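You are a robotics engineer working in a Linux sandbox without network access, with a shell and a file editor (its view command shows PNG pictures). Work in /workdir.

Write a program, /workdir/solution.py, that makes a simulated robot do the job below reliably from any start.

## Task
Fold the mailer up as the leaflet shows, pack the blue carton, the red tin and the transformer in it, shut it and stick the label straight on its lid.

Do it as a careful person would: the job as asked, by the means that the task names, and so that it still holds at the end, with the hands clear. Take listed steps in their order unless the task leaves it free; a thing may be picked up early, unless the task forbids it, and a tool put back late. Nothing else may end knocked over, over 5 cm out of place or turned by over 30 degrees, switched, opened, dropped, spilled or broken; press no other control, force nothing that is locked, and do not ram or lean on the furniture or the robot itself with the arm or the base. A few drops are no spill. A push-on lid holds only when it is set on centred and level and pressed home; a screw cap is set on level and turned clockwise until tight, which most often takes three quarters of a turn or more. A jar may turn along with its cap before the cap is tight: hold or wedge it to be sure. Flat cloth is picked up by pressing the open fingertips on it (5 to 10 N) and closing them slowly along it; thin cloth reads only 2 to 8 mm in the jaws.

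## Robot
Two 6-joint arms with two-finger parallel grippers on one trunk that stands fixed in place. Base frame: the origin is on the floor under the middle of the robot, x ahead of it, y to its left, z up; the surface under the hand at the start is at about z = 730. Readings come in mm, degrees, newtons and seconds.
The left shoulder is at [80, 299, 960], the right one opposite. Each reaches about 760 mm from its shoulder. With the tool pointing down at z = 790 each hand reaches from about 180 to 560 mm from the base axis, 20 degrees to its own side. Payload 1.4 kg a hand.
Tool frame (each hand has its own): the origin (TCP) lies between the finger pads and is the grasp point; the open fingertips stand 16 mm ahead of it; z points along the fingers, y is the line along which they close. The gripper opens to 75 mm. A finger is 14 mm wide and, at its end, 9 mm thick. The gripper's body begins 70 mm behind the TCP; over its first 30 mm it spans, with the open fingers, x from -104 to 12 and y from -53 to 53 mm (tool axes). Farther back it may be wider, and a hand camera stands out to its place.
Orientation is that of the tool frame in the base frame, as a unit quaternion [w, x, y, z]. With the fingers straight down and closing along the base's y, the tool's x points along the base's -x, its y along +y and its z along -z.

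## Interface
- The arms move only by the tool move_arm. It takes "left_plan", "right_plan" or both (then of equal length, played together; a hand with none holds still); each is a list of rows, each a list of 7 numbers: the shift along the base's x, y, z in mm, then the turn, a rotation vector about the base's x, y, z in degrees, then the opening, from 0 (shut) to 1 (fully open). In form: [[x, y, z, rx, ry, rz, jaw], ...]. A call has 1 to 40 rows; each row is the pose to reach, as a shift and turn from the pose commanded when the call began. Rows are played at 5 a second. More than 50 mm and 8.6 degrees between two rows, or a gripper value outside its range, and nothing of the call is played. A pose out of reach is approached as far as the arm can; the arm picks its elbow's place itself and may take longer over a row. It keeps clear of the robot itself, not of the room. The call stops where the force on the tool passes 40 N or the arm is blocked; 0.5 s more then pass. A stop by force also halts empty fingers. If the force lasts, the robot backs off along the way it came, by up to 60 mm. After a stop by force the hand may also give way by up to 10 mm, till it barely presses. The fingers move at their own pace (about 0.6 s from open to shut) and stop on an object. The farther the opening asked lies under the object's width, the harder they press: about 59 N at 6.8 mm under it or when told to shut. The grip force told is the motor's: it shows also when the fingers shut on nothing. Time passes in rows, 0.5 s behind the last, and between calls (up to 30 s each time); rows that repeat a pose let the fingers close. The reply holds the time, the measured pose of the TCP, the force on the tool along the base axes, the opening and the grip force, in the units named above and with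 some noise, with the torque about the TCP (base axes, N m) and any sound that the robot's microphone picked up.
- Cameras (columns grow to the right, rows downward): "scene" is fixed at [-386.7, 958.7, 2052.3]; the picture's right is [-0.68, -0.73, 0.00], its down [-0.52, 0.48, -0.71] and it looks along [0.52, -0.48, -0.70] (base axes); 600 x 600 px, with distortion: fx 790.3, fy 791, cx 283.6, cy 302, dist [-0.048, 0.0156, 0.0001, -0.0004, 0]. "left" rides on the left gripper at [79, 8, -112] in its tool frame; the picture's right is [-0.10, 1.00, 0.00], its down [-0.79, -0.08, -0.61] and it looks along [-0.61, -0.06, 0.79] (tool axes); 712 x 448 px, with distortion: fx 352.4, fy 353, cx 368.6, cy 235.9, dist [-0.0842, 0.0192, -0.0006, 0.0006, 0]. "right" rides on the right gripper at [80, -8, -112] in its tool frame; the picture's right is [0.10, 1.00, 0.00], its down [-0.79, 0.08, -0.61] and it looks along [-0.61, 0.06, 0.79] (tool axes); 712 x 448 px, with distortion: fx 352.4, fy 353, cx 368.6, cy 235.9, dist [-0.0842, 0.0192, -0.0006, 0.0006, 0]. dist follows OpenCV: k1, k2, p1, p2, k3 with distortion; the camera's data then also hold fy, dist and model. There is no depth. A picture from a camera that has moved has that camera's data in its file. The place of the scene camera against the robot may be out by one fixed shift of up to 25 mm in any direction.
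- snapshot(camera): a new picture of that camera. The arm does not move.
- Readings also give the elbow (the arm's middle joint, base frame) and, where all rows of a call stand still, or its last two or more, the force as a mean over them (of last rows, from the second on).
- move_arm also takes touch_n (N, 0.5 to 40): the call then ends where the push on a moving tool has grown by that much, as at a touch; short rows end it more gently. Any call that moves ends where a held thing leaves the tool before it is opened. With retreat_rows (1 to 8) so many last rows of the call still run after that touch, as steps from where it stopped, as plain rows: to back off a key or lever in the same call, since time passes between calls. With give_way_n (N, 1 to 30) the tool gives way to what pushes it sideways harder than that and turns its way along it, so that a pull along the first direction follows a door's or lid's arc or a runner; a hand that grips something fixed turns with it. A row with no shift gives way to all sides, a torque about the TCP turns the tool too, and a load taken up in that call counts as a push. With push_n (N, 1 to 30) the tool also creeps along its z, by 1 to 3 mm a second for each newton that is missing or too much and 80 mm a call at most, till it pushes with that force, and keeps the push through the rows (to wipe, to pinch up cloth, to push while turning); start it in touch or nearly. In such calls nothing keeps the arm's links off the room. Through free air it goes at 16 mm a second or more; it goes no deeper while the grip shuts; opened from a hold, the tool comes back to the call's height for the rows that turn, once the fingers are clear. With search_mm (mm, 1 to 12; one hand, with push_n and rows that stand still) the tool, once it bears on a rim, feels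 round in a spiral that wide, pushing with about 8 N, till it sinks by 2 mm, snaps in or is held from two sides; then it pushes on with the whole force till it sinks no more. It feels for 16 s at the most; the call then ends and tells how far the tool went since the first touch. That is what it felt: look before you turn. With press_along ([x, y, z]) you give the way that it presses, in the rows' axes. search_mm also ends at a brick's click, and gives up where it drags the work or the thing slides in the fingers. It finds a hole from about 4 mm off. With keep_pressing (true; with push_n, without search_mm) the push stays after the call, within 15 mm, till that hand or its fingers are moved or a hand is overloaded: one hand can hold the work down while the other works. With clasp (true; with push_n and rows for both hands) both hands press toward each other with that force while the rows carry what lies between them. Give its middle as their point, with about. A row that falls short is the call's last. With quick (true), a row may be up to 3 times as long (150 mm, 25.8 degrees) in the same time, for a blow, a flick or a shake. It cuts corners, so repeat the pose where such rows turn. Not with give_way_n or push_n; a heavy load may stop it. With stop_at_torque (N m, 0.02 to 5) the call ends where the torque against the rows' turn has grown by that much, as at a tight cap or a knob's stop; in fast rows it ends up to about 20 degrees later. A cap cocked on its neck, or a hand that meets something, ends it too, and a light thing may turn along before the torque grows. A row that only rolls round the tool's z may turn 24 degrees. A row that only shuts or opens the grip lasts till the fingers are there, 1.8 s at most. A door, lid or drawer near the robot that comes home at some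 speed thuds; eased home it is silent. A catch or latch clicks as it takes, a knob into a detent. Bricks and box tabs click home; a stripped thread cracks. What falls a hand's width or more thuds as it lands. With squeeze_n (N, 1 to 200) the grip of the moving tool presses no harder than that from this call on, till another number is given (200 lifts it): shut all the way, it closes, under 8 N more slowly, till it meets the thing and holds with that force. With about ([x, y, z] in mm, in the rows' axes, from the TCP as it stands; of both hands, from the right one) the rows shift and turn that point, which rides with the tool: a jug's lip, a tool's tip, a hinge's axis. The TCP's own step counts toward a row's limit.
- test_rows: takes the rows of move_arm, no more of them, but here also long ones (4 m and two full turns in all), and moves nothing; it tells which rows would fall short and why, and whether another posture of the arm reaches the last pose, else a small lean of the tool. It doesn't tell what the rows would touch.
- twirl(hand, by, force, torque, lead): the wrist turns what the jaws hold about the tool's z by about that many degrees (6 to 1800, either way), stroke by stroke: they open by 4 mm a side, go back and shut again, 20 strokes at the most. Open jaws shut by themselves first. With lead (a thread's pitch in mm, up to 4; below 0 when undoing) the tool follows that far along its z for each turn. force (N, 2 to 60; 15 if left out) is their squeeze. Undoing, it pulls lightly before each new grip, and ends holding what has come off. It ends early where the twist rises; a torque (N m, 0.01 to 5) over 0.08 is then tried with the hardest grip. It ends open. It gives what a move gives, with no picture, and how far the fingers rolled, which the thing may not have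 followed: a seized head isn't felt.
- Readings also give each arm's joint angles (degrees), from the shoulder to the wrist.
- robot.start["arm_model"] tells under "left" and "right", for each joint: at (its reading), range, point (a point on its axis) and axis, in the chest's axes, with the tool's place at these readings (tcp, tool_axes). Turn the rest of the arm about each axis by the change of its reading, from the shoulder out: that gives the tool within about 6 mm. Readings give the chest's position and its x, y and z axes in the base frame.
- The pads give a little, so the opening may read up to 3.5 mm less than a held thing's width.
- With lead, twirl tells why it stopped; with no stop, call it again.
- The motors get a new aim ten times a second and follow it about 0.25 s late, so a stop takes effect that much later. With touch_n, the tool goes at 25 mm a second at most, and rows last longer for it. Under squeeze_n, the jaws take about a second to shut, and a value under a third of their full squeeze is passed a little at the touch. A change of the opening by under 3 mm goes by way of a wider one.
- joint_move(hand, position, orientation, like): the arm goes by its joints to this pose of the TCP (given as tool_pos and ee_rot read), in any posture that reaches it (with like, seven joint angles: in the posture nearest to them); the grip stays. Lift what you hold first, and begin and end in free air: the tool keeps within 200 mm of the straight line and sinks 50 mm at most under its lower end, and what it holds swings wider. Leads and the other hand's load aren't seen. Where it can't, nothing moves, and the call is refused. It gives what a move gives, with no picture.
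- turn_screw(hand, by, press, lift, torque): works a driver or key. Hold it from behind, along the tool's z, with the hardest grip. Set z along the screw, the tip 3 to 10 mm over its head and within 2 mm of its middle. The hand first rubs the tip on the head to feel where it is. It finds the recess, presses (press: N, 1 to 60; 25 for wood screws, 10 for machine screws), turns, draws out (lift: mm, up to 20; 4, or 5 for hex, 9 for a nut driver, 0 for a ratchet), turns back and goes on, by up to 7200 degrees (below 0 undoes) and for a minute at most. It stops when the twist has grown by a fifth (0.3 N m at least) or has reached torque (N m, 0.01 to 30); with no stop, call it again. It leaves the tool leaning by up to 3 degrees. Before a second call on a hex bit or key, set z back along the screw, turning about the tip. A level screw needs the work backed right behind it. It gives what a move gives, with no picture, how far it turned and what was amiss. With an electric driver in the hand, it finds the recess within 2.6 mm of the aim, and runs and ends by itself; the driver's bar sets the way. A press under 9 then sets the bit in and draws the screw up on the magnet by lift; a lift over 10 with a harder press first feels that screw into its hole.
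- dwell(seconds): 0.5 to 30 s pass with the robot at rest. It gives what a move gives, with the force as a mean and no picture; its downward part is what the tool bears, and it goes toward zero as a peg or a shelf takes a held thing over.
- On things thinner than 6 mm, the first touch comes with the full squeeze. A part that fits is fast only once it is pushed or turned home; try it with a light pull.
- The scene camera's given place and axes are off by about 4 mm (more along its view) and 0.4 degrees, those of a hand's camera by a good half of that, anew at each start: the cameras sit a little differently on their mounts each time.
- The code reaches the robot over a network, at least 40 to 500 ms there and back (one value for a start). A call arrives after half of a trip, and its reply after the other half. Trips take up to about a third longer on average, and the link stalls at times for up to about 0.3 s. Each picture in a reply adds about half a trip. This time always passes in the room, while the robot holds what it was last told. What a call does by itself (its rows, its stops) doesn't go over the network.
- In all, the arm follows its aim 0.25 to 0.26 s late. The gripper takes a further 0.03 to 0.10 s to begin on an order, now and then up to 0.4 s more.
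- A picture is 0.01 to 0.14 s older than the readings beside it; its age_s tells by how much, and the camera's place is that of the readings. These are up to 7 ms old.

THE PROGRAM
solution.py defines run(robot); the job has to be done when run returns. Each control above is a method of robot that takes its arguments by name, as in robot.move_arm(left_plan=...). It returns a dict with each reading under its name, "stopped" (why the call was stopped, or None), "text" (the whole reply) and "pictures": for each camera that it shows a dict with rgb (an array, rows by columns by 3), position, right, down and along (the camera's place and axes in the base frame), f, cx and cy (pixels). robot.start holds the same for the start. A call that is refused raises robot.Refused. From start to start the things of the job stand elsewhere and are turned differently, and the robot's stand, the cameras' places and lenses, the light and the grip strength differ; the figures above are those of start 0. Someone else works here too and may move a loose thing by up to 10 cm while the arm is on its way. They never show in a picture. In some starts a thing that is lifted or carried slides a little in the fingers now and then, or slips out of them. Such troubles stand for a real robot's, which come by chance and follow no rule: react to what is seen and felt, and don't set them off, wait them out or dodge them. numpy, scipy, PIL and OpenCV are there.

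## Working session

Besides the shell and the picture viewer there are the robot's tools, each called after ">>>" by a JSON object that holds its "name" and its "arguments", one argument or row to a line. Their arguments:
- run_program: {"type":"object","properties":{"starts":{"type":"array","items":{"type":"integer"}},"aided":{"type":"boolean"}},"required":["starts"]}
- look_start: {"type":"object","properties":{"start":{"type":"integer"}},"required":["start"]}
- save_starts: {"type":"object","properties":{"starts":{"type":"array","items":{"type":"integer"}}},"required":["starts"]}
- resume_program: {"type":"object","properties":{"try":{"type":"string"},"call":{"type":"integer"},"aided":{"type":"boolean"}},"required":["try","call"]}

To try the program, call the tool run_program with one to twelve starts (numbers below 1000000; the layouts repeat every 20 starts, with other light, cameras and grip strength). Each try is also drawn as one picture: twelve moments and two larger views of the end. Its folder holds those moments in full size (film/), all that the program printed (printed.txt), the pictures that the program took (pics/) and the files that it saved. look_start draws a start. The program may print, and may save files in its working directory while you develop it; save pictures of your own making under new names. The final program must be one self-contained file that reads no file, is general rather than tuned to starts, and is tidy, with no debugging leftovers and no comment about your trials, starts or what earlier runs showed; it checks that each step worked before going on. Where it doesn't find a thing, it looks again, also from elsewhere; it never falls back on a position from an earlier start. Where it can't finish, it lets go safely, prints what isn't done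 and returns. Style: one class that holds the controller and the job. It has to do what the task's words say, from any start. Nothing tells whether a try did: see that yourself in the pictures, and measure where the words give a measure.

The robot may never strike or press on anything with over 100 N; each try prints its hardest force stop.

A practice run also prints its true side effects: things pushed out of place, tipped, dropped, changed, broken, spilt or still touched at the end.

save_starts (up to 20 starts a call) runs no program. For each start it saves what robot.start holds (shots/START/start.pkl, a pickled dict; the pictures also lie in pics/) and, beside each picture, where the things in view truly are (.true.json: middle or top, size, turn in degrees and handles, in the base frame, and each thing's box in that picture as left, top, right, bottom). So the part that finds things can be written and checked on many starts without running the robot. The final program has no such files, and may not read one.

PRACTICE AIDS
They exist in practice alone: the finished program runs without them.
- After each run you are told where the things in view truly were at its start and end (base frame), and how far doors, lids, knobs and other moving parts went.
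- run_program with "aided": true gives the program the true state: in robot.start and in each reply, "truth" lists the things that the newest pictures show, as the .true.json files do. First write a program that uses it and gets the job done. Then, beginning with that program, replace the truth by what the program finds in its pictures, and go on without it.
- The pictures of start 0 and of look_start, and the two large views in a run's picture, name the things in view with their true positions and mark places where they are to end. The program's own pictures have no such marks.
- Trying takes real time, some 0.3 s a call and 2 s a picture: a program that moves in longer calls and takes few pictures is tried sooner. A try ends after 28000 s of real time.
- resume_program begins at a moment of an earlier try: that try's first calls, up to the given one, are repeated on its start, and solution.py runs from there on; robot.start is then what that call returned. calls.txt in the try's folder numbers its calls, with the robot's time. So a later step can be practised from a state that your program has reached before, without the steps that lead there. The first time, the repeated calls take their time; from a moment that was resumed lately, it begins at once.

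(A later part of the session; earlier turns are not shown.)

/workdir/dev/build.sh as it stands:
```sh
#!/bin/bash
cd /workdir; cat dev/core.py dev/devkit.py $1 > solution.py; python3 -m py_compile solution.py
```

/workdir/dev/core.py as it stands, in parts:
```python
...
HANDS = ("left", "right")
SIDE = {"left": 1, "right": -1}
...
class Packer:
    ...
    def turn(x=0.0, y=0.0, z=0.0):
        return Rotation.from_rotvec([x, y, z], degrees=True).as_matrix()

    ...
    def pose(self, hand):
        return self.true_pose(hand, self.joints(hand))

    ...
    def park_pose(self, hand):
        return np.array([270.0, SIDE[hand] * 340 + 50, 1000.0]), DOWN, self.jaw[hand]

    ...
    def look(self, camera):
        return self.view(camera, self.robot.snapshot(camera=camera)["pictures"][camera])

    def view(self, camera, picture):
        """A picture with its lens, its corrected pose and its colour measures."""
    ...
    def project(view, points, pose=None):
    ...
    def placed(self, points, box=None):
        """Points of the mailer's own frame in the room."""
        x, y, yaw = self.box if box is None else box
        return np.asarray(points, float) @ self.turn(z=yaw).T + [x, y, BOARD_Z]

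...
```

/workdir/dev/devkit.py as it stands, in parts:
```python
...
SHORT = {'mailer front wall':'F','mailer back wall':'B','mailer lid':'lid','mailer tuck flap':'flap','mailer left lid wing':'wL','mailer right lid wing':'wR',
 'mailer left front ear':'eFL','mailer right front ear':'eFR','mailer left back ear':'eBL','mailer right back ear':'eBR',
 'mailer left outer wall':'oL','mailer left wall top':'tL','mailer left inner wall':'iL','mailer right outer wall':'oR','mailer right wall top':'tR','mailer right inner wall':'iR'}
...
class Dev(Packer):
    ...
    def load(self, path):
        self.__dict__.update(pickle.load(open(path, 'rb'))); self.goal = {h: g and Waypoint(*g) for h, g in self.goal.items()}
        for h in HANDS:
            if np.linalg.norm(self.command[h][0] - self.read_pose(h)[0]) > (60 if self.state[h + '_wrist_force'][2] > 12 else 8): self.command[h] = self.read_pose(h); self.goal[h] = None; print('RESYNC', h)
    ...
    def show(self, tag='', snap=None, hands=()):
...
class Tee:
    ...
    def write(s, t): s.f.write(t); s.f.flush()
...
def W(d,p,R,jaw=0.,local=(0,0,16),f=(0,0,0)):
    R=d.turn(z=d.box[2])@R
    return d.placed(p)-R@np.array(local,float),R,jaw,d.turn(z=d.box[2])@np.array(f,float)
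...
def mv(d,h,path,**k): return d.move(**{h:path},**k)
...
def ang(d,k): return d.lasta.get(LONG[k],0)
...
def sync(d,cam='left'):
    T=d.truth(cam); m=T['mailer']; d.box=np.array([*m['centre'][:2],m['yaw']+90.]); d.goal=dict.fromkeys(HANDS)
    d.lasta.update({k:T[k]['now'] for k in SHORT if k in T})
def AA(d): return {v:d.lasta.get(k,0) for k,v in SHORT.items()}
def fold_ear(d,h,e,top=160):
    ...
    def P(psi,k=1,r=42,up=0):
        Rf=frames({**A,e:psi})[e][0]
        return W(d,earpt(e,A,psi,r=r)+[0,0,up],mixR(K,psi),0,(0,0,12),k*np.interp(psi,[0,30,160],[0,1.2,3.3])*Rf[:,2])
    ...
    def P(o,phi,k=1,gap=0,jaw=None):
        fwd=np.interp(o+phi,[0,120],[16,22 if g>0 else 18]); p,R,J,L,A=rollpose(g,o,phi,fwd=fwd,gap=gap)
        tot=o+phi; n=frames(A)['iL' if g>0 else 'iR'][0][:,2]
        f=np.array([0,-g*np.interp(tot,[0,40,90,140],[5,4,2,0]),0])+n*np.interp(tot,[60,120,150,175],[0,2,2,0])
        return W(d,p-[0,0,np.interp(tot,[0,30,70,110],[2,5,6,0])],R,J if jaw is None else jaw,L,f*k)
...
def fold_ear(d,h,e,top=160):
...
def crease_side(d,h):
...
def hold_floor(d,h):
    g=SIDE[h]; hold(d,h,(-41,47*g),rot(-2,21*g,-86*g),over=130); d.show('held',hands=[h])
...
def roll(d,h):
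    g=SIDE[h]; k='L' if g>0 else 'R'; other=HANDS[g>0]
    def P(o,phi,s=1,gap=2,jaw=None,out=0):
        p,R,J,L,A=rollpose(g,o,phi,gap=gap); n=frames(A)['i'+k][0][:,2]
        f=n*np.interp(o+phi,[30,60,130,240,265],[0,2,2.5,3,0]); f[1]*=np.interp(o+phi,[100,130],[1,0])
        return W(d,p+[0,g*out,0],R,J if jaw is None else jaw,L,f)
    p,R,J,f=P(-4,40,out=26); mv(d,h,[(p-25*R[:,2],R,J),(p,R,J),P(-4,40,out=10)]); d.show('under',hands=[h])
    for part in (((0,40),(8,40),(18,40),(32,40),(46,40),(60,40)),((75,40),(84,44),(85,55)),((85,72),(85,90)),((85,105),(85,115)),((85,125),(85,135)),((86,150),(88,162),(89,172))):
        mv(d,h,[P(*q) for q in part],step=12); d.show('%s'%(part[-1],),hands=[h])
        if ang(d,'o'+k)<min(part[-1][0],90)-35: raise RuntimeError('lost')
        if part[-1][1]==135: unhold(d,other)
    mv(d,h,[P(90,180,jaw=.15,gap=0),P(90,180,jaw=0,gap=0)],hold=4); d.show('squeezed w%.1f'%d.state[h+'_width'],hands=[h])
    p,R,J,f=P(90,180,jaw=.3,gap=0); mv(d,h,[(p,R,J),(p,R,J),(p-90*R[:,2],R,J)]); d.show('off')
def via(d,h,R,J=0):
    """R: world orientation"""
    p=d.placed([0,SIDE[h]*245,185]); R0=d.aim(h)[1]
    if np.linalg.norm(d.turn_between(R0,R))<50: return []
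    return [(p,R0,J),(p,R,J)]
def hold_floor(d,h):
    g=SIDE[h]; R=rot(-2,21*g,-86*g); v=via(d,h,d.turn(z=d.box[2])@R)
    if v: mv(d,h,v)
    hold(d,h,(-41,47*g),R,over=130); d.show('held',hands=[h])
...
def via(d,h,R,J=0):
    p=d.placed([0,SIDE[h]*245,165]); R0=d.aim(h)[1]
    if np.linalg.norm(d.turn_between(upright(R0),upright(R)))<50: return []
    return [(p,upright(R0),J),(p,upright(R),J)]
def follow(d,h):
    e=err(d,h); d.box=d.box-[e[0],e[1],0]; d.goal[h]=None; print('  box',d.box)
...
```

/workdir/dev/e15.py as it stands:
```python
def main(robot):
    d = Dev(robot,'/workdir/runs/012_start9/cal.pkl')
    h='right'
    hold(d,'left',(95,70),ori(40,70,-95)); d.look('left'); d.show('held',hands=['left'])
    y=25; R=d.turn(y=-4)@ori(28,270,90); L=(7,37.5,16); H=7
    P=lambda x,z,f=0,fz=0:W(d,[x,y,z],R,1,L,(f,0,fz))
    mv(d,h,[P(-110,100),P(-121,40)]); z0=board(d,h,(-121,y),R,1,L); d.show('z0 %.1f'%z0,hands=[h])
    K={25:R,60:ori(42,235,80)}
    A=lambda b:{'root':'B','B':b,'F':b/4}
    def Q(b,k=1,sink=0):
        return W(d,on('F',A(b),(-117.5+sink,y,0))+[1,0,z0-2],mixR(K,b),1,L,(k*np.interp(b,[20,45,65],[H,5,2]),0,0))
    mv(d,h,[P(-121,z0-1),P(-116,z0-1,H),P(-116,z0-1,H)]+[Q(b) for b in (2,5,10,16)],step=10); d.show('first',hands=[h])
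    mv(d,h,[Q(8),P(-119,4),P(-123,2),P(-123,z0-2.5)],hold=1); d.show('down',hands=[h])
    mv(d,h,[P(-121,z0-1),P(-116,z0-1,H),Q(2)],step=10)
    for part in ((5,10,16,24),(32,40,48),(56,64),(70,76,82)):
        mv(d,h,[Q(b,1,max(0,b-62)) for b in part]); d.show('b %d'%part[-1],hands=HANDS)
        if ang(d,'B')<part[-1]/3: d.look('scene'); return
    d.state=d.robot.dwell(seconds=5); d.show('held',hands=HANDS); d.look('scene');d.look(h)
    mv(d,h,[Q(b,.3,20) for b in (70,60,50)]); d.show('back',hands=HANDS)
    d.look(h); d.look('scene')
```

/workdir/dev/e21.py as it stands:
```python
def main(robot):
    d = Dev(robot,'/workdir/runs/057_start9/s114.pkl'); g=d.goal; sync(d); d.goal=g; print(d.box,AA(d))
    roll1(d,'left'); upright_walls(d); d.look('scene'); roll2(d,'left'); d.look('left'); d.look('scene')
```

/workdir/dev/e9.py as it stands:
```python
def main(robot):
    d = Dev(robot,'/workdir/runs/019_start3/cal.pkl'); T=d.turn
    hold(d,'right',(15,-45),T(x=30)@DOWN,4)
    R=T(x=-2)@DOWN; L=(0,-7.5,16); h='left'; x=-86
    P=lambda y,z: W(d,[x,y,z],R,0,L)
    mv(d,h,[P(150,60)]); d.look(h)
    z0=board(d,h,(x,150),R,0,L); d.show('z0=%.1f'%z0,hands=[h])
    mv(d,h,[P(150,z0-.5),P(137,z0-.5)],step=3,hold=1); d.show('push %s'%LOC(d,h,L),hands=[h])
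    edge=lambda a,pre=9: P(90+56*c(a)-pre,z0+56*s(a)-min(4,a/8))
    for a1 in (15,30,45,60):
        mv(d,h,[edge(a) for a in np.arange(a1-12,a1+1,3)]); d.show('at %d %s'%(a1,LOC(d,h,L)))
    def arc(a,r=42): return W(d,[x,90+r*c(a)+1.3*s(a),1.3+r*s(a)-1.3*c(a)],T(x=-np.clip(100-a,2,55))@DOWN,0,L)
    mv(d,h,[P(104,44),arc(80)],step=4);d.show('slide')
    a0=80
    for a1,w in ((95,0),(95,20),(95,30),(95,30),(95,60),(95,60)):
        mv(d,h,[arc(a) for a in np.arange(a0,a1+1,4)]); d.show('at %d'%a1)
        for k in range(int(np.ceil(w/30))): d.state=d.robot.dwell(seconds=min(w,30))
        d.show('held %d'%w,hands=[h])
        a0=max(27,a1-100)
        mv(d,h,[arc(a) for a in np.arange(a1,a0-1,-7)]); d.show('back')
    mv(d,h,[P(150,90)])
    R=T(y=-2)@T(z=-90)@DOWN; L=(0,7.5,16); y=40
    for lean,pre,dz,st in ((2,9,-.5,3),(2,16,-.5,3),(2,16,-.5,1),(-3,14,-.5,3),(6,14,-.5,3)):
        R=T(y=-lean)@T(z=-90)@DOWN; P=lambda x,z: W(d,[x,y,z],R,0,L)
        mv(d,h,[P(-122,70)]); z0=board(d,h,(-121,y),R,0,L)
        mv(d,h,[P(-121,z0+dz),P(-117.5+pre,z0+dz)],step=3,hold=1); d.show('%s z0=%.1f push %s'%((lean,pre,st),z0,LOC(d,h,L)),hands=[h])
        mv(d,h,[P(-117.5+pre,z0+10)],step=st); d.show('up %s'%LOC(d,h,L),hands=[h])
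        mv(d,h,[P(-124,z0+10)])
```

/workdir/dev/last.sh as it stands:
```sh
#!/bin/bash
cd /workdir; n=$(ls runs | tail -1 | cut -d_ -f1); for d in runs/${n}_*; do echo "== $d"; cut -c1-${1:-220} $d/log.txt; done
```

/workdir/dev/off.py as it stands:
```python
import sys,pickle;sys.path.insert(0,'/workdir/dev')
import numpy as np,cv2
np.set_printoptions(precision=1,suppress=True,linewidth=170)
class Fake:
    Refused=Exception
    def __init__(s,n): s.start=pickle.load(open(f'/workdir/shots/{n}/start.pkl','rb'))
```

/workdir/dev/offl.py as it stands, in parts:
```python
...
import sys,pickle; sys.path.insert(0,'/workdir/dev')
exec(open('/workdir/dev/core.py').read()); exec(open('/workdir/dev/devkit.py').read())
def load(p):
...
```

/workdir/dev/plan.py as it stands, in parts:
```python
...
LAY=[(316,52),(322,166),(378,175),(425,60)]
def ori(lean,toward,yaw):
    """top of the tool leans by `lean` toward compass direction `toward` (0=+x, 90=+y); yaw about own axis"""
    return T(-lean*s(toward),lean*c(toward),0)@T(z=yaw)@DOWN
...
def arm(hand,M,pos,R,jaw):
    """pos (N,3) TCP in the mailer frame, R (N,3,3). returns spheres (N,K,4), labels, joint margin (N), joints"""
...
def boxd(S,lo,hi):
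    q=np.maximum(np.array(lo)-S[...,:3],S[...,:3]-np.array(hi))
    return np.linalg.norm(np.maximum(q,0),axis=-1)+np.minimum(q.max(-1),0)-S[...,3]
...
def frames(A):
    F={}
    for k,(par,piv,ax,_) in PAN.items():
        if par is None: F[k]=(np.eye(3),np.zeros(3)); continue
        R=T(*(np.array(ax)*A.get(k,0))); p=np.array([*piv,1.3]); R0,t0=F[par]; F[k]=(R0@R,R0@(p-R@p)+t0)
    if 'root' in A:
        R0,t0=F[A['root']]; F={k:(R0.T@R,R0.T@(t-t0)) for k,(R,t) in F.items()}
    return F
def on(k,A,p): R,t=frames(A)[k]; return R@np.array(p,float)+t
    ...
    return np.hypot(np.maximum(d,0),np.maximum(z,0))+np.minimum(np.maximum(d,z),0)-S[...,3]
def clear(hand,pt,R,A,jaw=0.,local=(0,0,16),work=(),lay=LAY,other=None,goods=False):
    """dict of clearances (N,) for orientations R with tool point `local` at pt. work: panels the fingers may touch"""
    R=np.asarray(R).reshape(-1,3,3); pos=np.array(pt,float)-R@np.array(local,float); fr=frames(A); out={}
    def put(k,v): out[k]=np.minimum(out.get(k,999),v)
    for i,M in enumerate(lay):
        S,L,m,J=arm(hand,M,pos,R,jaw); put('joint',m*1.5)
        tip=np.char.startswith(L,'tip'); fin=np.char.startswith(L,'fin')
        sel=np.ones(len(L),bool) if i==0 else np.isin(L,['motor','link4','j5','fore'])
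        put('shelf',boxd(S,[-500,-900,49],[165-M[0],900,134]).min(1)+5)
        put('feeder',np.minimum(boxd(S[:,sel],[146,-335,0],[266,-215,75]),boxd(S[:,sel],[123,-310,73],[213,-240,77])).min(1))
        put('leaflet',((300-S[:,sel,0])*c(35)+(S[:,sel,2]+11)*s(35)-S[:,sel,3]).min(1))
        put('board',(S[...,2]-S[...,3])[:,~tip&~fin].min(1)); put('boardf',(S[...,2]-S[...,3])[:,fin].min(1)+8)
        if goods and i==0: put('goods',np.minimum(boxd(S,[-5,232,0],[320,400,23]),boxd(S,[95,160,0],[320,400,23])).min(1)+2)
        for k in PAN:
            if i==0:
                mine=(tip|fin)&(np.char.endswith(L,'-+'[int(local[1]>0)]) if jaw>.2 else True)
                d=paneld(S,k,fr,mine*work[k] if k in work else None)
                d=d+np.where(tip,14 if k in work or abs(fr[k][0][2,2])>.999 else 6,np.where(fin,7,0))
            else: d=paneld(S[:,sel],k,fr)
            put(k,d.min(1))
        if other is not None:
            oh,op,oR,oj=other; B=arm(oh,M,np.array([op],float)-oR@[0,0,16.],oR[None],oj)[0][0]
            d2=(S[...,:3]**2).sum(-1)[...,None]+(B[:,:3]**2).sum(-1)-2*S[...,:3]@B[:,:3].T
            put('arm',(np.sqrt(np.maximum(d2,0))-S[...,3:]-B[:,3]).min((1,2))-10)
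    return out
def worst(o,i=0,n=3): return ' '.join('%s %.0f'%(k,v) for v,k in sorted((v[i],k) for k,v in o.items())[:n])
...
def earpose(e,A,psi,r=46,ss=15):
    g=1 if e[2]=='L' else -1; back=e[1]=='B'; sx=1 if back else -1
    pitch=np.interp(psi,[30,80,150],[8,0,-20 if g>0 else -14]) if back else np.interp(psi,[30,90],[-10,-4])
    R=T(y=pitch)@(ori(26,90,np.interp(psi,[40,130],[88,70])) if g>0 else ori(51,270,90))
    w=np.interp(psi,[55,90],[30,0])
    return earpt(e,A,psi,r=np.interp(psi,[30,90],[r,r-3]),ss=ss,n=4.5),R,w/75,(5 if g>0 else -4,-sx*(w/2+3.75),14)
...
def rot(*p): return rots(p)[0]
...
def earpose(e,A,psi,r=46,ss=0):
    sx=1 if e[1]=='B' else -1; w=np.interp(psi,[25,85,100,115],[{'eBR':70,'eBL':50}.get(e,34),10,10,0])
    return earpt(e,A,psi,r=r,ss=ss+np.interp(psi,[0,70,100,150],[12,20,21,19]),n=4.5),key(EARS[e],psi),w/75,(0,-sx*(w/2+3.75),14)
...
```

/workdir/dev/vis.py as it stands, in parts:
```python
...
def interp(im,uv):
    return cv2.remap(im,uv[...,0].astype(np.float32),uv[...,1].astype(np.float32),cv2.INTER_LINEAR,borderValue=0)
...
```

View /workdir/pics/m.png

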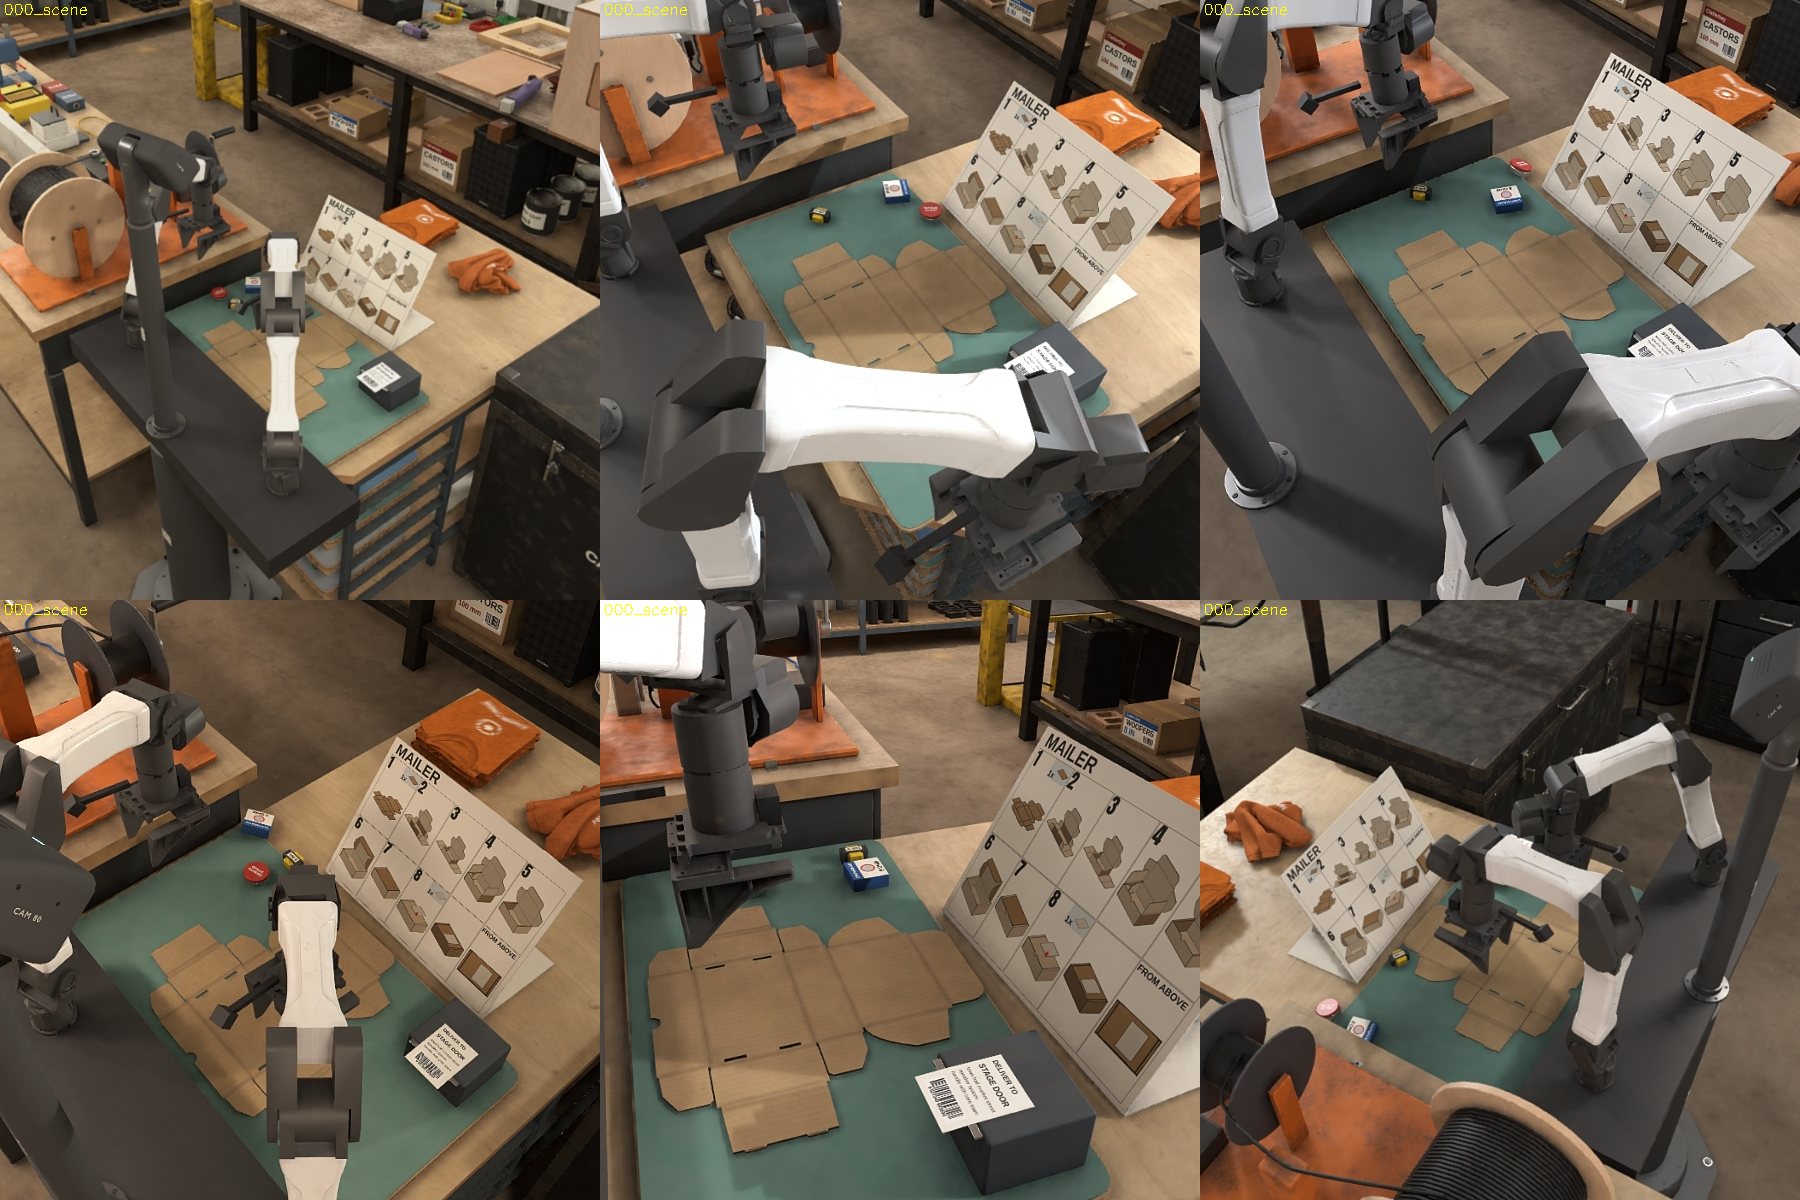

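```bash
cd /workdir; cat > dev/tri.py <<'EOF'
from off import *
from core import *
import json
def truth(n):
    T={}
    import glob
    for f in glob.glob(f'/workdir/shots/{n}/pics/*.true.json'):
        j=json.load(open(f)); j=j if isinstance(j,list) else next(v for v in j.values() if isinstance(v,list))
        for t in j: T[t['name']]=t
    return T
def setup(n):
    p=Packer(Fake(n)); m=truth(n)['mailer']; p.box=np.array([*m['centre'][:2],m['yaw']+90.]); return p,p.view('scene',p.robot.start['pictures']['scene'])
def tri(obs):
    S={n:setup(n) for n in obs}
    f=lambda x:np.concatenate([S[n][0].project(S[n][1],S[n][0].placed(x))-uv for n,uv in obs.items()])
    r=least_squares(f,[100,0,100.]); return r.x,r.fun
def onz(n,uv,z):
    p,v=setup(n); return least_squares(lambda x:p.project(v,p.placed([*x,z]))-uv,[0,0.]).x
if __name__=='__main__':
    c,e=tri({3:(308,117),4:(308,98),5:(257,165),9:(298,166)}); print('bench corner',c,e)
    print('under',tri({3:(306,131),9:(298,185),4:(307,112),5:(256,178)}))
    o,e=tri({3:(276,103),4:(276,85),9:(258,149),5:(216,153)}); print('plate',o,e)
    for n,uv in((1,(32,335)),(3,(60,200)),(9,(10,200)),(4,(75,178)),(2,(10,400)),(2,(230,510)),(0,(20,280)),(0,(290,598))): print('edge',n,onz(n,uv,c[2]))
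    print('case',tri({1:(497,372),2:(290,180)}),tri({0:(190,97),2:(103,105)}),tri({0:(357,183),2:(290,180)}))
    print('drum',tri({1:(75,225),3:(32,85)}), tri({1:(85,280),3:(42,162)}))
    print('reel',tri({5:(137,52),2:(68,483)}))
    for n in range(20):
        T=truth(n); m=T['mailer']; b=T.get('packing board'); print(n,m['centre'],m['yaw'],b and (b['centre'],b['yaw']),end=' | ')
EOF
cd dev; python3 tri.py
```

```text
bench corner [320.7 378.6 135.3] [ 1.7 -0.5 -6.   2.4  1.4  1.1  2.6 -2.3]
under (array([321.2, 382.6,  98.3]), array([ 2.4, -1.4,  1.9, -1.6, -6.2,  2.6,  1.8,  0.9]))
plate [273.3 443.4 148.8] [ 1.5  0.6 -8.9  2.6  3.7 -3.2  3.1  1.1]
edge 1 [-484.   363.2]
edge 3 [-255.7  379.3]
edge 9 [-141.   384.4]
edge 4 [-182.7  389. ]
edge 2 [452.5 461.9]
edge 2 [-50.9 445.3]
edge 0 [551.6 362.4]
edge 0 [-377.5  401.9]
case (array([ 368.2, -467.7,  117.1]), array([-6.1,  6.6, -5.7, -7.6])) (array([ 885.3, -365.8,  188.1]), array([ 2.2, -8.8, -0.6,  8.9])) (array([ 382.1, -523.3,   54.5]), array([-0.3,  1.2,  0.1, -1.3]))
drum (array([-211.6,  640.9,  238.7]), array([ 0.1, -1.1, -0.1,  0.8])) (array([-255.1,  524.4,  129.3]), array([-0.4, -2.2,  0.2,  1.6]))
reel (array([171.5, 601.4, 303.7]), array([-16.5,  18.3, -15.3, -14.1]))
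0 [377.0, 174.0, 742.0] -91.0 None | 1 [322.0, 124.0, 742.0] -91.0 ([392.0, 123.0, 735.0], -91.0) | 2 [324.0, 65.0, 742.0] -90.0 ([394.0, 65.0, 735.0], -90.0) | 3 [422.0, 54.0, 742.0] -89.0 ([492.0, 56.0, 735.0], -89.0) | 4 [374.0, 165.0, 742.0] -90.0 ([444.0, 165.0, 735.0], -90.0) | 5 [324.0, 165.0, 742.0] -90.0 ([394.0, 165.0, 735.0], -90.0) | 6 [316.0, 61.0, 742.0] -90.0 None | 7 [325.0, 71.0, 742.0] -90.0 ([395.0, 71.0, 735.0], -90.0) | 8 [324.0, 65.0, 742.0] -90.0 ([394.0, 65.0, 735.0], -90.0) | 9 [324.0, 65.0, 742.0] -90.0 ([394.0, 65.0, 735.0], -90.0) | 10 [328.0, 58.0, 742.0] -90.0 ([398.0, 58.0, 735.0], -90.0) | 11 [320.0, 52.0, 742.0] -90.0 ([390.0, 52.0, 735.0], -90.0) | 12 [324.0, 165.0, 742.0] -90.0 None | 13 [374.0, 115.0, 742.0] -90.0 ([444.0, 115.0, 735.0], -90.0) | 14 [381.0, 110.0, 742.0] -90.0 None | 15 [328.0, 75.0, 742.0] -92.0 ([398.0, 73.0, 735.0], -92.0) | 16 [329.0, 50.0, 742.0] -90.0 None | 17 [324.0, 165.0, 742.0] -90.0 None | 18 [425.0, 63.0, 742.0] -89.0 ([495.0, 65.0, 735.0], -89.0) | 19 [372.0, 172.0, 742.0] -90.0 None | 
```

```bash
cd /workdir
python3 - <<'EOF'
s=open('/workdir/dev/plan.py').read()
s=s.replace("        put('leaflet',","        put('bench',np.minimum(boxd(S[:,sel],[-500,378,-50],[325,900,138]),boxd(S[:,sel],[-400,490,0],[300,900,450])).min(1)-4)\n        put('leaflet',")
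open('/workdir/dev/plan.py','w').write(s)
EOF
cat >> dev/plan.py <<'EOF'
def rollpose(g,o,phi,x0=-9,gap=0,pitch=22,lean=30):
    k='L' if g>0 else 'R'; t=min(90,phi*.75); A={'o'+k:o,'t'+k:t,'i'+k:phi-t}; a=o+phi
    lam=np.interp(a,[60,130,180,225,255,270],[lean,30,30,17,5,0])
    R=rot(-np.interp(a,[70,170],[14,pitch]),g*lam,0)
    tip=on('i'+k,A,(x0,g*(158.5+np.interp(a,[36,100,240,270],[48,38,42,40])),-4.5))
    w=np.interp(a,[125,160],[0,1])*np.clip(((94.3+gap-g*tip[1])-3.75*c(lam)+np.interp(a,[150,200],[12,0]))/c(lam),0,75)
    return tip,R,w/75,(0,-g*(w/2+3.75),12),A
EOF
cat > /tmp/p.py <<'EOF'
import sys; sys.path.insert(0,'/workdir/dev')
from plan import *
E={'eFL':85,'eBL':80,'eFR':85,'eBR':80}
for lean in (30,25):
  for o,phi,out in((-4,40,22),(-4,40,10),(8,40,0),(32,40,0),(60,40,0)):
    p,R,J,L,A=rollpose(1,o,phi,gap=2,lean=lean); A={**A,**E,'F':83,'B':75}
    print(o,phi,p,worst(clear('left',p+[0,out,0],R,A,J,L,work={'iL':0,'oL':0,'tL':0},goods=True),0,5))
print(worst(clear('left',[0,245,165],rot(0,0,90),{},0),0,3),worst(clear('left',[0,245,165],rot(0,0,-90),{},0),0,3))
for e in ('eBL','eFL'):
  for psi in (-8,40,90):
    p,R,J,L=earpose(e,{'F':80,'B':72},psi); print(e,psi,clear('left',p,R,{},J,L)['bench'],clear('left',p+[0,70,100],R,{},J,L)['bench'])
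EOF
python3 /tmp/p.py
python3 - <<'EOF'
s=open('/workdir/dev/devkit.py').read()
s=s.replace("p,R,J,f=P(-4,40,out=26); mv(d,h,[(p-25*R[:,2],R,J),(p,R,J),P(-4,40,out=10)]); d.show('under',hands=[h])\n    for part in (((0,40),(8,40),(18,40),(32,40),(46,40),(60,40)),((75,40),(84,44),(85,55)),((85,72),(85,90)),((85,102)","p,R,J,f=P(-6,40,out=20); mv(d,h,[(p+[0,0,15],R,J),(p,R,J),P(-6,40,out=10)]); d.show('under',hands=[h])\n    for part in (((0,40),(8,40),(18,40)),((32,40),(46,40),(60,40)),((75,40),(84,44),(85,55)),((85,72),(85,90)),((85,102)")
open('/workdir/dev/devkit.py','w').write(s)
EOF
dev/build.sh dev/e21.py
```

```text
-4 40 [ -9.  199.9  23.8] goods 2 bench 3 shelf 14 iL 26 boardf 35
-4 40 [ -9.  199.9  23.8] goods 10 bench 13 iL 14 shelf 14 boardf 35
8 40 [ -9.  191.6  44.1] iL 4 shelf 14 goods 36 bench 44 joint 51
32 40 [ -9.  164.5  77. ] iL 8 shelf 32 tL 52 joint 52 wL 57
60 40 [ -9.  121.4  97.4] iL 14 shelf 44 tL 44 joint 51 oL 51
-4 40 [ -9.  199.9  23.8] goods 2 shelf 13 bench 23 iL 25 boardf 36
-4 40 [ -9.  199.9  23.8] goods 11 shelf 13 iL 13 bench 34 boardf 36
8 40 [ -9.  191.6  44.1] iL 4 shelf 14 goods 37 joint 50 tL 56
32 40 [ -9.  164.5  77. ] iL 7 shelf 35 joint 52 tL 52 wL 56
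60 40 [ -9.  121.4  97.4] iL 14 tL 45 shelf 46 joint 51 oL 51
joint 32 bench 97 shelf 153 joint 20 bench 126 shelf 153
eBL -8 [77.1] [40.3]
eBL 40 [66.4] [41.8]
eBL 90 [87.8] [59.5]
eFL -8 [34.9] [19.7]
eFL 40 [39.5] [26.]
eFL 90 [77.4] [58.6]
```

>>> {"name": "resume_program", "arguments": {
  "try": "057_start9",
  "call": 114,
  "aided": true
}}

```text
start 9: the program ran to its end; ended at 272 s after 10 calls; force stops 1, the hardest at 54 N; side effects: spares label is still touched; spares box left side is still touched; spares box left inner is still touched; picture: runs/061_start9/film.png
truly, at the start (base frame, mm): mailer middle [324.0, 65.0, 742.0], turned -90.0 degrees; blue carton middle [545.0, 303.0, 752.0], turned 91.0 degrees; mailer inside top [328.0, 65.0, 744.0], turned -90.0 degrees; red tin middle [370.0, 329.0, 751.0], turned -144.0 degrees; transformer middle [545.0, 369.0, 752.0], turned 177.0 degrees; label middle [492.0, -210.0, 816.0], turned -90.0 degrees; mailer right front ear middle [237.0, -51.0, 742.0], turned to -0.0 degrees (shut 90.0, open 0.0); mailer right outer wall middle [324.0, -58.0, 742.0], turned to 0.0 degrees (shut 90.0, open 0.0); mailer right wall top middle [324.0, -90.0, 742.0], turned to -0.0 degrees (shut 90.0, open 0.0); mailer right inner wall middle [324.0, -122.0, 742.0], turned to -0.0 degrees (shut 90.0, open 0.0); mailer left inner wall middle [324.0, 252.0, 742.0], turned to -0.0 degrees (shut 90.0, open 0.0); mailer front wall middle [236.0, 65.0, 742.0], turned to 0.0 degrees (shut 90.0, open 0.0); mailer left wall top middle [324.0, 220.0, 742.0], turned to -0.0 degrees (shut 90.0, open 0.0); mailer right back ear middle [411.0, -51.0, 742.0], turned to 0.0 degrees (shut 90.0, open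 0.0); mailer left outer wall middle [324.0, 187.0, 742.0], turned to 0.0 degrees (shut 90.0, open 0.0); packing board middle [394.0, 65.0, 735.0], turned -90.0 degrees
truly, at the end (base frame, mm): mailer middle [323.0, 65.0, 742.0], turned -88.0 degrees; blue carton middle [545.0, 303.0, 752.0], turned 91.0 degrees; mailer inside top [327.0, 65.0, 744.0], turned -88.0 degrees; red tin middle [370.0, 329.0, 751.0], turned -144.0 degrees; transformer middle [545.0, 369.0, 752.0], turned 177.0 degrees; label middle [492.0, -210.0, 816.0], turned -90.0 degrees; mailer left inner wall middle [321.0, 131.0, 793.0], turned to 83.7 degrees (shut 90.0, open 0.0); mailer left wall top middle [320.0, 159.0, 803.0], turned to 36.2 degrees (shut 90.0, open 0.0); mailer left outer wall middle [320.0, 159.0, 772.0], turned to 87.8 degrees (shut 90.0, open 0.0); mailer left front ear middle [284.0, 154.0, 773.0], turned to 89.2 degrees (shut 90.0, open 0.0); mailer right lid wing middle [422.0, -34.0, 853.0], turned to 1.2 degrees (shut 90.0, open 0.0); mailer left back ear middle [363.0, 157.0, 777.0], turned to 88.7 degrees (shut 90.0, open 0.0); mailer right back ear middle [370.0, -28.0, 777.0], turned to 78.7 degrees (shut 90.0, open 0.0); mailer front wall middle [261.0, 63.0, 771.0], turned to 83.6 degrees (shut 90.0, open 0.0); mailer back wall middle [391.0, 68.0, 770.0], turned to 71.6 degrees (shut 90.0, open 0.0); mailer right wall top middle [329.0, -90.0, 743.0], turned to 0.0 degrees (shut 90.0, open 0.0)
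truly, parts that move: mailer right front ear turns from 90 (shut) to 0 (open) degrees: -0 at the start, -0 to 85.7 on the way, 85.7 at the end; mailer right outer wall turns from 90 (shut) to 0 (open) degrees: 0 at the start, 0 to 0.1 on the way, 0.1 at the end; mailer right wall top turns from 90 (shut) to 0 (open) degrees: -0 at the start, -0 to -0 on the way, 0 at the end; mailer right inner wall turns from 90 (shut) to 0 (open) degrees: -0 at the start, -0 to -0 on the way, -0 at the end; mailer left inner wall turns from 90 (shut) to 0 (open) degrees: -0 at the start, -0 to 83.8 on the way, 83.7 at the end; mailer front wall turns from 90 (shut) to 0 (open) degrees: 0 at the start, 0 to 84.8 on the way, 83.6 at the end; mailer left wall top turns from 90 (shut) to 0 (open) degrees: -0 at the start, -0 to 54.5 on the way, 36.2 at the end; mailer right back ear turns from 90 (shut) to 0 (open) degrees: 0 at the start, 0 to 78.7 on the way, 78.7 at the end
```

```bash
cd /workdir; dev/last.sh
```

```text
== runs/061_start9
[323.  65.   2.] {'F': 75.8, 'B': 70.3, 'lid': 0.5, 'flap': -0.0, 'wL': 0.2, 'wR': 0.7, 'eFL': 85.3, 'eFR': 85.7, 'eBL': 80.3, 'eBR': 78.7, 'oL': 0.8, 'tL': 22.0, 'iL': 1.3, 'oR': 0.1, 'tR': 0.0, 'iR': 0}
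under #116 M(324,65,742) y2 t0 tL=22.8 l err[ 0.5  0.2 -0.3] F[ 1.2  1.5 -2. ]
(18, 40) #117 eFL=86.1 eBL=81 oL=14 tL=39.5 iL=7.5 l err[-0.4  0.5 -0.1] F[-0.2  1.5 -2.6]
(60, 40) #118 oL=53.5 tL=44.5 iL=9.7 l err[-0.9  1.4 -0.8] F[ 0.6  2.5 -1.1]
(85, 55) #119 eFL=87.1 eBL=86.4 oL=82.1 tL=49.9 l err[ 0.2 -0.9 -0.4] F[1.7 1.  2.4]
(85, 90) #120 eFL=88.8 eBL=91.6 oL=86.8 tL=54.5 iL=34.6 l err[ 2.   2.3 -2.2] F[1.1 1.6 3.9]
(85, 112) #121 eFL=92.2 eBL=93.6 oL=90.1 tL=35.3 iL=80.5 l err[-0.3  1.3 -0.5] F[1.7 0.6 0.2]
before F #122 B=71.1 eFL=88.9 eBL=88.9 oL=87.9 iL=83.8 r err[ 0.7 -0.6 -2.1] F[-0.1 -0.3  2.2]
F up #123 F=84.8 l err[-0.4  0.1 -0. ] F[-0.6  1.1  2.2] r err[ 1.2  0.3 -0.5] F[-1.2  0.4  1.4]
   ! 271.7 stops so far: 1, the hardest at 54 N | stopped in row 22 (right hand): the force on the tool passed its limit at 54 N (the readings are from after the stop); the commanded pose is now the measured one
ABORT #124 M(323,65,742) y2 t0 F=83.6 tL=36.1 l err[-0.6  0.2 -0.1] F[-2.1  1.3  2.9] r err[ -4.6  46.  -42.8] F[-5.  -1.5 20.7]
'left'); upright_walls(d); d.look('scene'); roll2(d,'left'); d.look('left'); d.look('scene')
  File "solution.py", line 881, in upright_walls
    mv(d,h,[PF(80),PF(70),PF(66,50),W(d,[-40,-170,120],R),PB(50,90,50),PB(45,50),PB(48)]); d.show('before B',hands=HANDS)
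  File "solution.py", line 538, in mv
    def mv(d,h,path,**k): return d.move(**{h:path},**k)
  File "solution.py", line 173, in move
    if not self.play(rows[:40], **options):
  File "solution.py", line 617, in play2
    ok=_play(self,rows,**o)
  File "solution.py", line 495, in play
    if not ok and getattr(self,'strict',True) and 'touch_n' not in o: self.show('ABORT', hands=HANDS); raise RuntimeError('stop')
RuntimeError: stop

real 50 s
```

```bash
cd /workdir
python3 - <<'EOF'
import pickle
print(pickle.load(open('/workdir/runs/012_start9/cal.pkl','rb'))['box'], pickle.load(open('/workdir/runs/019_start3/cal.pkl','rb'))['box'])
s=open('/workdir/dev/plan.py').read()
s=s.replace("def clear(hand","SHIFT=np.zeros(2)\ndef clear(hand")
s=s.replace("        S,L,m,J=arm(hand,M,pos,R,jaw); put('joint',m*1.5)","        M=M+SHIFT; S,L,m,J=arm(hand,M,pos,R,jaw); put('joint',m*1.5); S0=S; SR=S+[*SHIFT,0,0]")
s=s.replace("put('feeder',np.minimum(boxd(S[:,sel],[146,-335,0],[266,-215,75]),boxd(S[:,sel],","put('feeder',np.minimum(boxd(SR[:,sel],[146,-335,0],[266,-215,75]),boxd(SR[:,sel],")
s=s.replace("np.minimum(boxd(S[:,sel],[-500,378,-50],[325,900,138]),boxd(S[:,sel],","np.minimum(boxd(SR[:,sel],[-500,378,-50],[325,900,138]),boxd(SR[:,sel],")
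s=s.replace("((300-S[:,sel,0])","((300-SR[:,sel,0])").replace("np.minimum(boxd(S,[-5,232,0],[320,400,23]),boxd(S,[95,160,0]","np.minimum(boxd(SR,[-5,232,0],[320,400,23]),boxd(SR,[95,160,0]")
open('/workdir/dev/plan.py','w').write(s)
EOF
cat > /tmp/p.py <<'EOF'
import sys; sys.path.insert(0,'/workdir/dev')
from plan import *
import plan
for sh in (0,20):
  plan.SHIFT[:]=(sh,0); print('SHIFT',sh); lay=LAY if sh==0 else LAY[:2]
  H=('left',[-41,47,2],rot(-2,21,-86),0)
  for psi in (-8,20,40):
    A={'F':80,'B':72}; p,R,J,L=earpose('eBR',A,psi); print(' eBR',psi,worst(clear('right',p,R,{**A,'eBR':max(psi,0)},J,L,work={'eBR':0},other=H,lay=lay),0,4))
  p,R,J,L=earpose('eBR',A,-8)
  for o in ([25,-70,100],[28,-40,45],[12,-8,8]): print(' appr',worst(clear('right',p+o,R,A,J,L,work={'eBR':0},lay=lay),0,3))
  E={'eFR':88,'eBR':88}
  for o,phi,out in((-6,40,20),(8,40,0),(60,40,0),(85,55,0),(85,90,0),(85,112,0)):
    p,R,J,L,A=rollpose(-1,o,phi,gap=2); A={**A,**E,'F':80,'B':72}
    print(' ',o,phi,worst(clear('right',p+[0,-out,0],R,A,J,L,work={'iR':0,'oR':0,'tR':0},other=H,lay=lay),0,4))
  for o,phi in((85,112),(86,150),(90,180)):
    p,R,J,L,A=rollpose(-1,o,phi,gap=2); A={**A,**E,'F':85,'B':90}; H2=('left',on('eBL',A,(101,108,1.3)),ori(32,90,90),0)
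    for pt in (22,26): print(' ',o,phi,pt,worst(clear('right',p,T(y=22-pt)@R,A,J,L,work={'iR':0,'oR':0,'tR':0,'eBR':0,'eFR':0},other=H2,lay=lay),0,5))
EOF
python3 /tmp/p.py
```

```text
[ 3.29633823e+02  6.43147635e+01 -3.06479515e-01] [420.10118043  58.65994691   1.17969372]
SHIFT 0
 eBR -8 eBR 14 wR 16 boardf 18 feeder 19
 eBR 20 eBR 13 oR 24 tR 24 wR 25
 eBR 40 eBR 14 wR 20 board 26 oR 31
 appr joint -1 feeder 41 wR 75
 appr feeder -1 joint 20 wR 50
 appr feeder 8 wR 22 boardf 26
  -6 40 shelf 14 iR 23 boardf 31 feeder 44
  8 40 iR 4 shelf 14 joint 48 boardf 55
  60 40 iR 14 shelf 44 tR 44 oR 51
  85 55 iR 14 tR 26 shelf 30 eBR 32
  85 90 shelf 7 iR 13 oR 17 eBR 17
  85 112 shelf 4 eFR 11 oR 11 eBR 13
  85 112 22 wR -9 lid 1 flap 1 shelf 4 oR 11
  85 112 26 wR -2 shelf -1 lid 9 flap 9 oR 11
  86 150 22 shelf -3 wR -2 lid 1 flap 4 oR 9
  86 150 26 shelf -9 wR 5 lid 9 oR 9 iR 12
  90 180 22 shelf -6 lid 1 wR 2 flap 2 iR 8
  90 180 26 shelf -12 iR 8 oR 9 tR 9 lid 10
SHIFT 20
 eBR -8 feeder 5 eBR 14 wR 16 boardf 18
 eBR 20 eBR 13 oR 24 tR 24 wR 25
 eBR 40 eBR 14 wR 20 board 26 oR 31
 appr joint 30 feeder 38 wR 75
 appr feeder -3 joint 39 wR 50
 appr feeder -4 wR 22 boardf 26
  -6 40 iR 23 feeder 26 boardf 31 shelf 34
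  8 40 iR 4 shelf 34 feeder 42 boardf 55
  60 40 iR 14 tR 44 oR 51 eFR 54
  85 55 iR 14 tR 26 eBR 32 eFR 32
  85 90 iR 13 oR 17 eBR 17 eFR 17
  85 112 eFR 11 oR 11 eBR 13 iR 13
  85 112 22 wR -9 lid 1 flap 1 oR 11 iR 13
  85 112 26 wR -2 lid 9 flap 9 oR 11 iR 13
  86 150 22 wR -2 lid 1 flap 8 oR 9 iR 12
  86 150 26 wR 5 lid 9 oR 9 shelf 11 iR 12
  90 180 22 lid 1 wR 2 iR 8 oR 9 tR 9
  90 180 26 iR 8 shelf 8 oR 9 tR 9 lid 10
```

```bash
cd /workdir; cat >> dev/devkit.py <<'EOF'
OFFS=np.array([5.6,-.7,0])
def sync(d,cam='left'):
    T=d.truth(cam); m=T['mailer']; d.box=np.array([*m['centre'][:2],m['yaw']+90.])+OFFS
    d.lasta.update({k:T[k]['now'] for k in SHORT if k in T})
def rollP(d,g,o,phi,gap=2,jaw=None,out=0):
    k='L' if g>0 else 'R'
    p,R,J,L,A=rollpose(g,o,phi,x0=-6,gap=gap,pitch=19,lean=26); n=frames(A)['i'+k][0][:,2]
    f=n*np.interp(o+phi,[30,60,130,240,265],[0,2,2.5,3,0]); f[1]*=np.interp(o+phi,[100,130],[1,0])
    return W(d,p+[0,g*out,0],R,J if jaw is None else jaw,L,f)
def roll1(d,h):
    g=SIDE[h]; k='L' if g>0 else 'R'; P=lambda *a,**kw:rollP(d,g,*a,**kw)
    p,R,J,f=P(-6,40,out=20); mv(d,h,[(p+[0,0,15],R,J),(p,R,J),P(-6,40,out=10)]); d.show('under',hands=[h])
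    for part in (((0,40),(8,40),(18,40),(32,40),(46,40),(60,40)),((75,40),(84,44),(85,55)),((85,72),(85,90))):
        mv(d,h,[P(*q) for q in part],step=12); d.show('%s'%(part[-1],),hands=[h])
        if ang(d,'o'+k)<min(part[-1][0],90)-35: raise RuntimeError('lost')
def roll2(d,h):
    g=SIDE[h]; P=lambda *a,**kw:rollP(d,g,*a,**kw)
    for part in (((85,102),(85,112)),((85,125),(85,135)),((86,150),(88,162)),((89,172),)):
        mv(d,h,[P(*q) for q in part],step=12); d.show('%s'%(part[-1],),hands=[h])
    mv(d,h,[P(90,180,jaw=.15,gap=0),P(90,180,jaw=0,gap=0)],hold=4); d.show('squeezed w%.1f'%d.state[h+'_width'],hands=[h])
    p,R,J,f=P(90,180,jaw=.3,gap=0); mv(d,h,[(p,R,J),(p,R,J),(p-90*R[:,2],R,J)]); d.show('off')
def earE(d,B,a,jaw,out=0,ss=42,edge=False):
    over=max(0,a-122); jaw=max(jaw,(3+over*.45)/75 if over else 0); edge=edge or over>0
    p=on('eBL',{'B':B},(59+ss,108+out,1.3-1.3*edge))
    return W(d,p-[over*.1,0,0],d.turn(y=90-a+over)@ori(32,90,90),jaw,(0,-37.5*jaw*edge,16),np.array([-4,0,-6])*min(1,over/8))
def upright_walls(d):
    h='left'; R=rot(-2,25,-86); p,R0=d.pose(h); E=lambda *a,**k:earE(d,*a,**k)
    PF=lambda a,up=0:W(d,on('F',{'F':a},(-59-46,55,-4.5))+[0,0,up],R,0,(0,3.75,14))
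    mv(d,h,[(p,R0,0),(p+[8,0,20],R0,0),(p+[8,20,75],R0,0),PF(55,45),PF(60)]); d.show('before F',hands=[h])
    mv(d,h,[PF(a) for a in (70,80,87,92)],hold=1); d.show('F up',hands=HANDS)
    mv(d,h,[PF(80),PF(70),PF(66,60),W(d,[-50,170,150],R)])
    q=E(70,80,.8,60); mv(d,h,via(d,h,q[1],.8)+[(q[0]+[0,0,60],*q[1:]),E(72,80,.7,40),E(72,80,.7,0)],hold=1); d.show('straddle',hands=[h])
    mv(d,h,[E(66,80,.45,edge=True),E(76,82,.25,edge=True),E(86,86,.12,edge=True),E(88,88,0),E(91,91,0)],hold=3); d.show('pinched w%.1f'%d.state[h+'_width'],hands=HANDS)
def walls(d):
    h='right'; y=25; E=lambda *a,**k:earE(d,*a,**k)
    def G(b,f,jaw=0,depth=14,out=0,mid=False):
        over=max(0,f-122); A={'root':'B','B':b,'F':f}; jaw=max(jaw,(3+over*.45)/75 if over else 0)
        p=on('F',A,(-117.5+depth-out*.7,y-out*.7,0))
        return W(d,p+[over*.1,0,0],d.turn(y=b+f-over-90)@ori(52,270,90),jaw,(0,1.3 if mid else max(1.3,37.5*jaw),16),np.array([4,0,-7])*min(1,over/8))
    mv(d,h,[G(52,3,1),G(52,3,.6),G(52,3,.25)]); mv(d,h,[G(52,3,0)],hold=3); d.show('pinched w%.1f'%d.state[h+'_width'],hands=[h])
    p,R=d.pose('left'); mv(d,'left',[(p,R,0),(p-30*R[:,2],R,0),(p-100*R[:,2]+[0,40,40],R,0)]); d.show('off',hands=[h])
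    mv(d,h,[G(b,f) for b,f in ((45,12),(35,28),(25,45),(15,63),(6,80),(0,90),(0,100),(0,112),(0,122))],hold=1); d.show('122',hands=[h]); follow(d,h)
    mv(d,h,[G(0,f) for f in (127,132,138,144,149)],hold=1); d.show('top',hands=[h])
    d.state=d.robot.dwell(seconds=8); d.show('held',hands=[h])
    mv(d,h,[G(0,f) for f in (144,138,130,123)]+[G(0,f,.06,mid=True) for f in (112,100)]+[G(0,88,0)],hold=2); d.show('repinched w%.1f'%d.state[h+'_width'],hands=[h])
    h='left'
    q=E(40,80,1,60); mv(d,h,via(d,h,q[1],1)+[(q[0]+[0,0,60],*q[1:]),E(45,72,.8,40),E(45,72,.8,0)],hold=1); d.show('straddle',hands=[h])
    mv(d,h,[E(40,72,.6,edge=True),E(50,72,.45,edge=True),E(60,72,.3,edge=True),E(70,74,.2,edge=True),E(80,80,.12,edge=True),E(82,82,0)],hold=3); d.show('pinched w%.1f'%d.state[h+'_width'],hands=HANDS)
    mv(d,'right',[G(0,88,.1,mid=True),G(0,88,.22,mid=True),G(0,88,.22,out=50,mid=True),G(0,88,.22,out=110,mid=True)]); d.show('F free',hands=HANDS)
    mv(d,'right',[d.park_pose('right')])
    mv(d,h,[E(a,a,0) for a in (90,100,111,122)],hold=1); d.show('122',hands=[h]); follow(d,h)
    mv(d,h,[E(a,a,0) for a in (127,132,138,143)],hold=1); d.show('top',hands=[h])
    d.state=d.robot.dwell(seconds=8); d.show('held',hands=[h])
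    mv(d,h,[E(a,a,0) for a in (138,130,123)]+[E(a,a,.06) for a in (112,100)]+[E(88,88,0)],hold=2);  d.show('repinched w%.1f'%d.state[h+'_width'],hands=[h])
    mv(d,h,[E(86,86,.15),E(82,82,.3),E(80,80,.4),E(80,80,.4,70)]); d.show('released',hands=[h])
EOF
cat > dev/e20.py <<'EOF'
def main(robot):
    d = Dev(robot,'/workdir/runs/038_start9/s57.pkl')
    walls(d); print(d.box); sync(d); print(d.box,AA(d))
    hold_floor(d,'left')
    for e in ('eBR','eFR'): fold_ear(d,'right',e,155)
    crease_side(d,'right'); roll1(d,'right'); upright_walls(d); roll2(d,'right'); d.look('right'); d.look('scene')
EOF
dev/build.sh dev/e20.py
```

```text
(no output)
```

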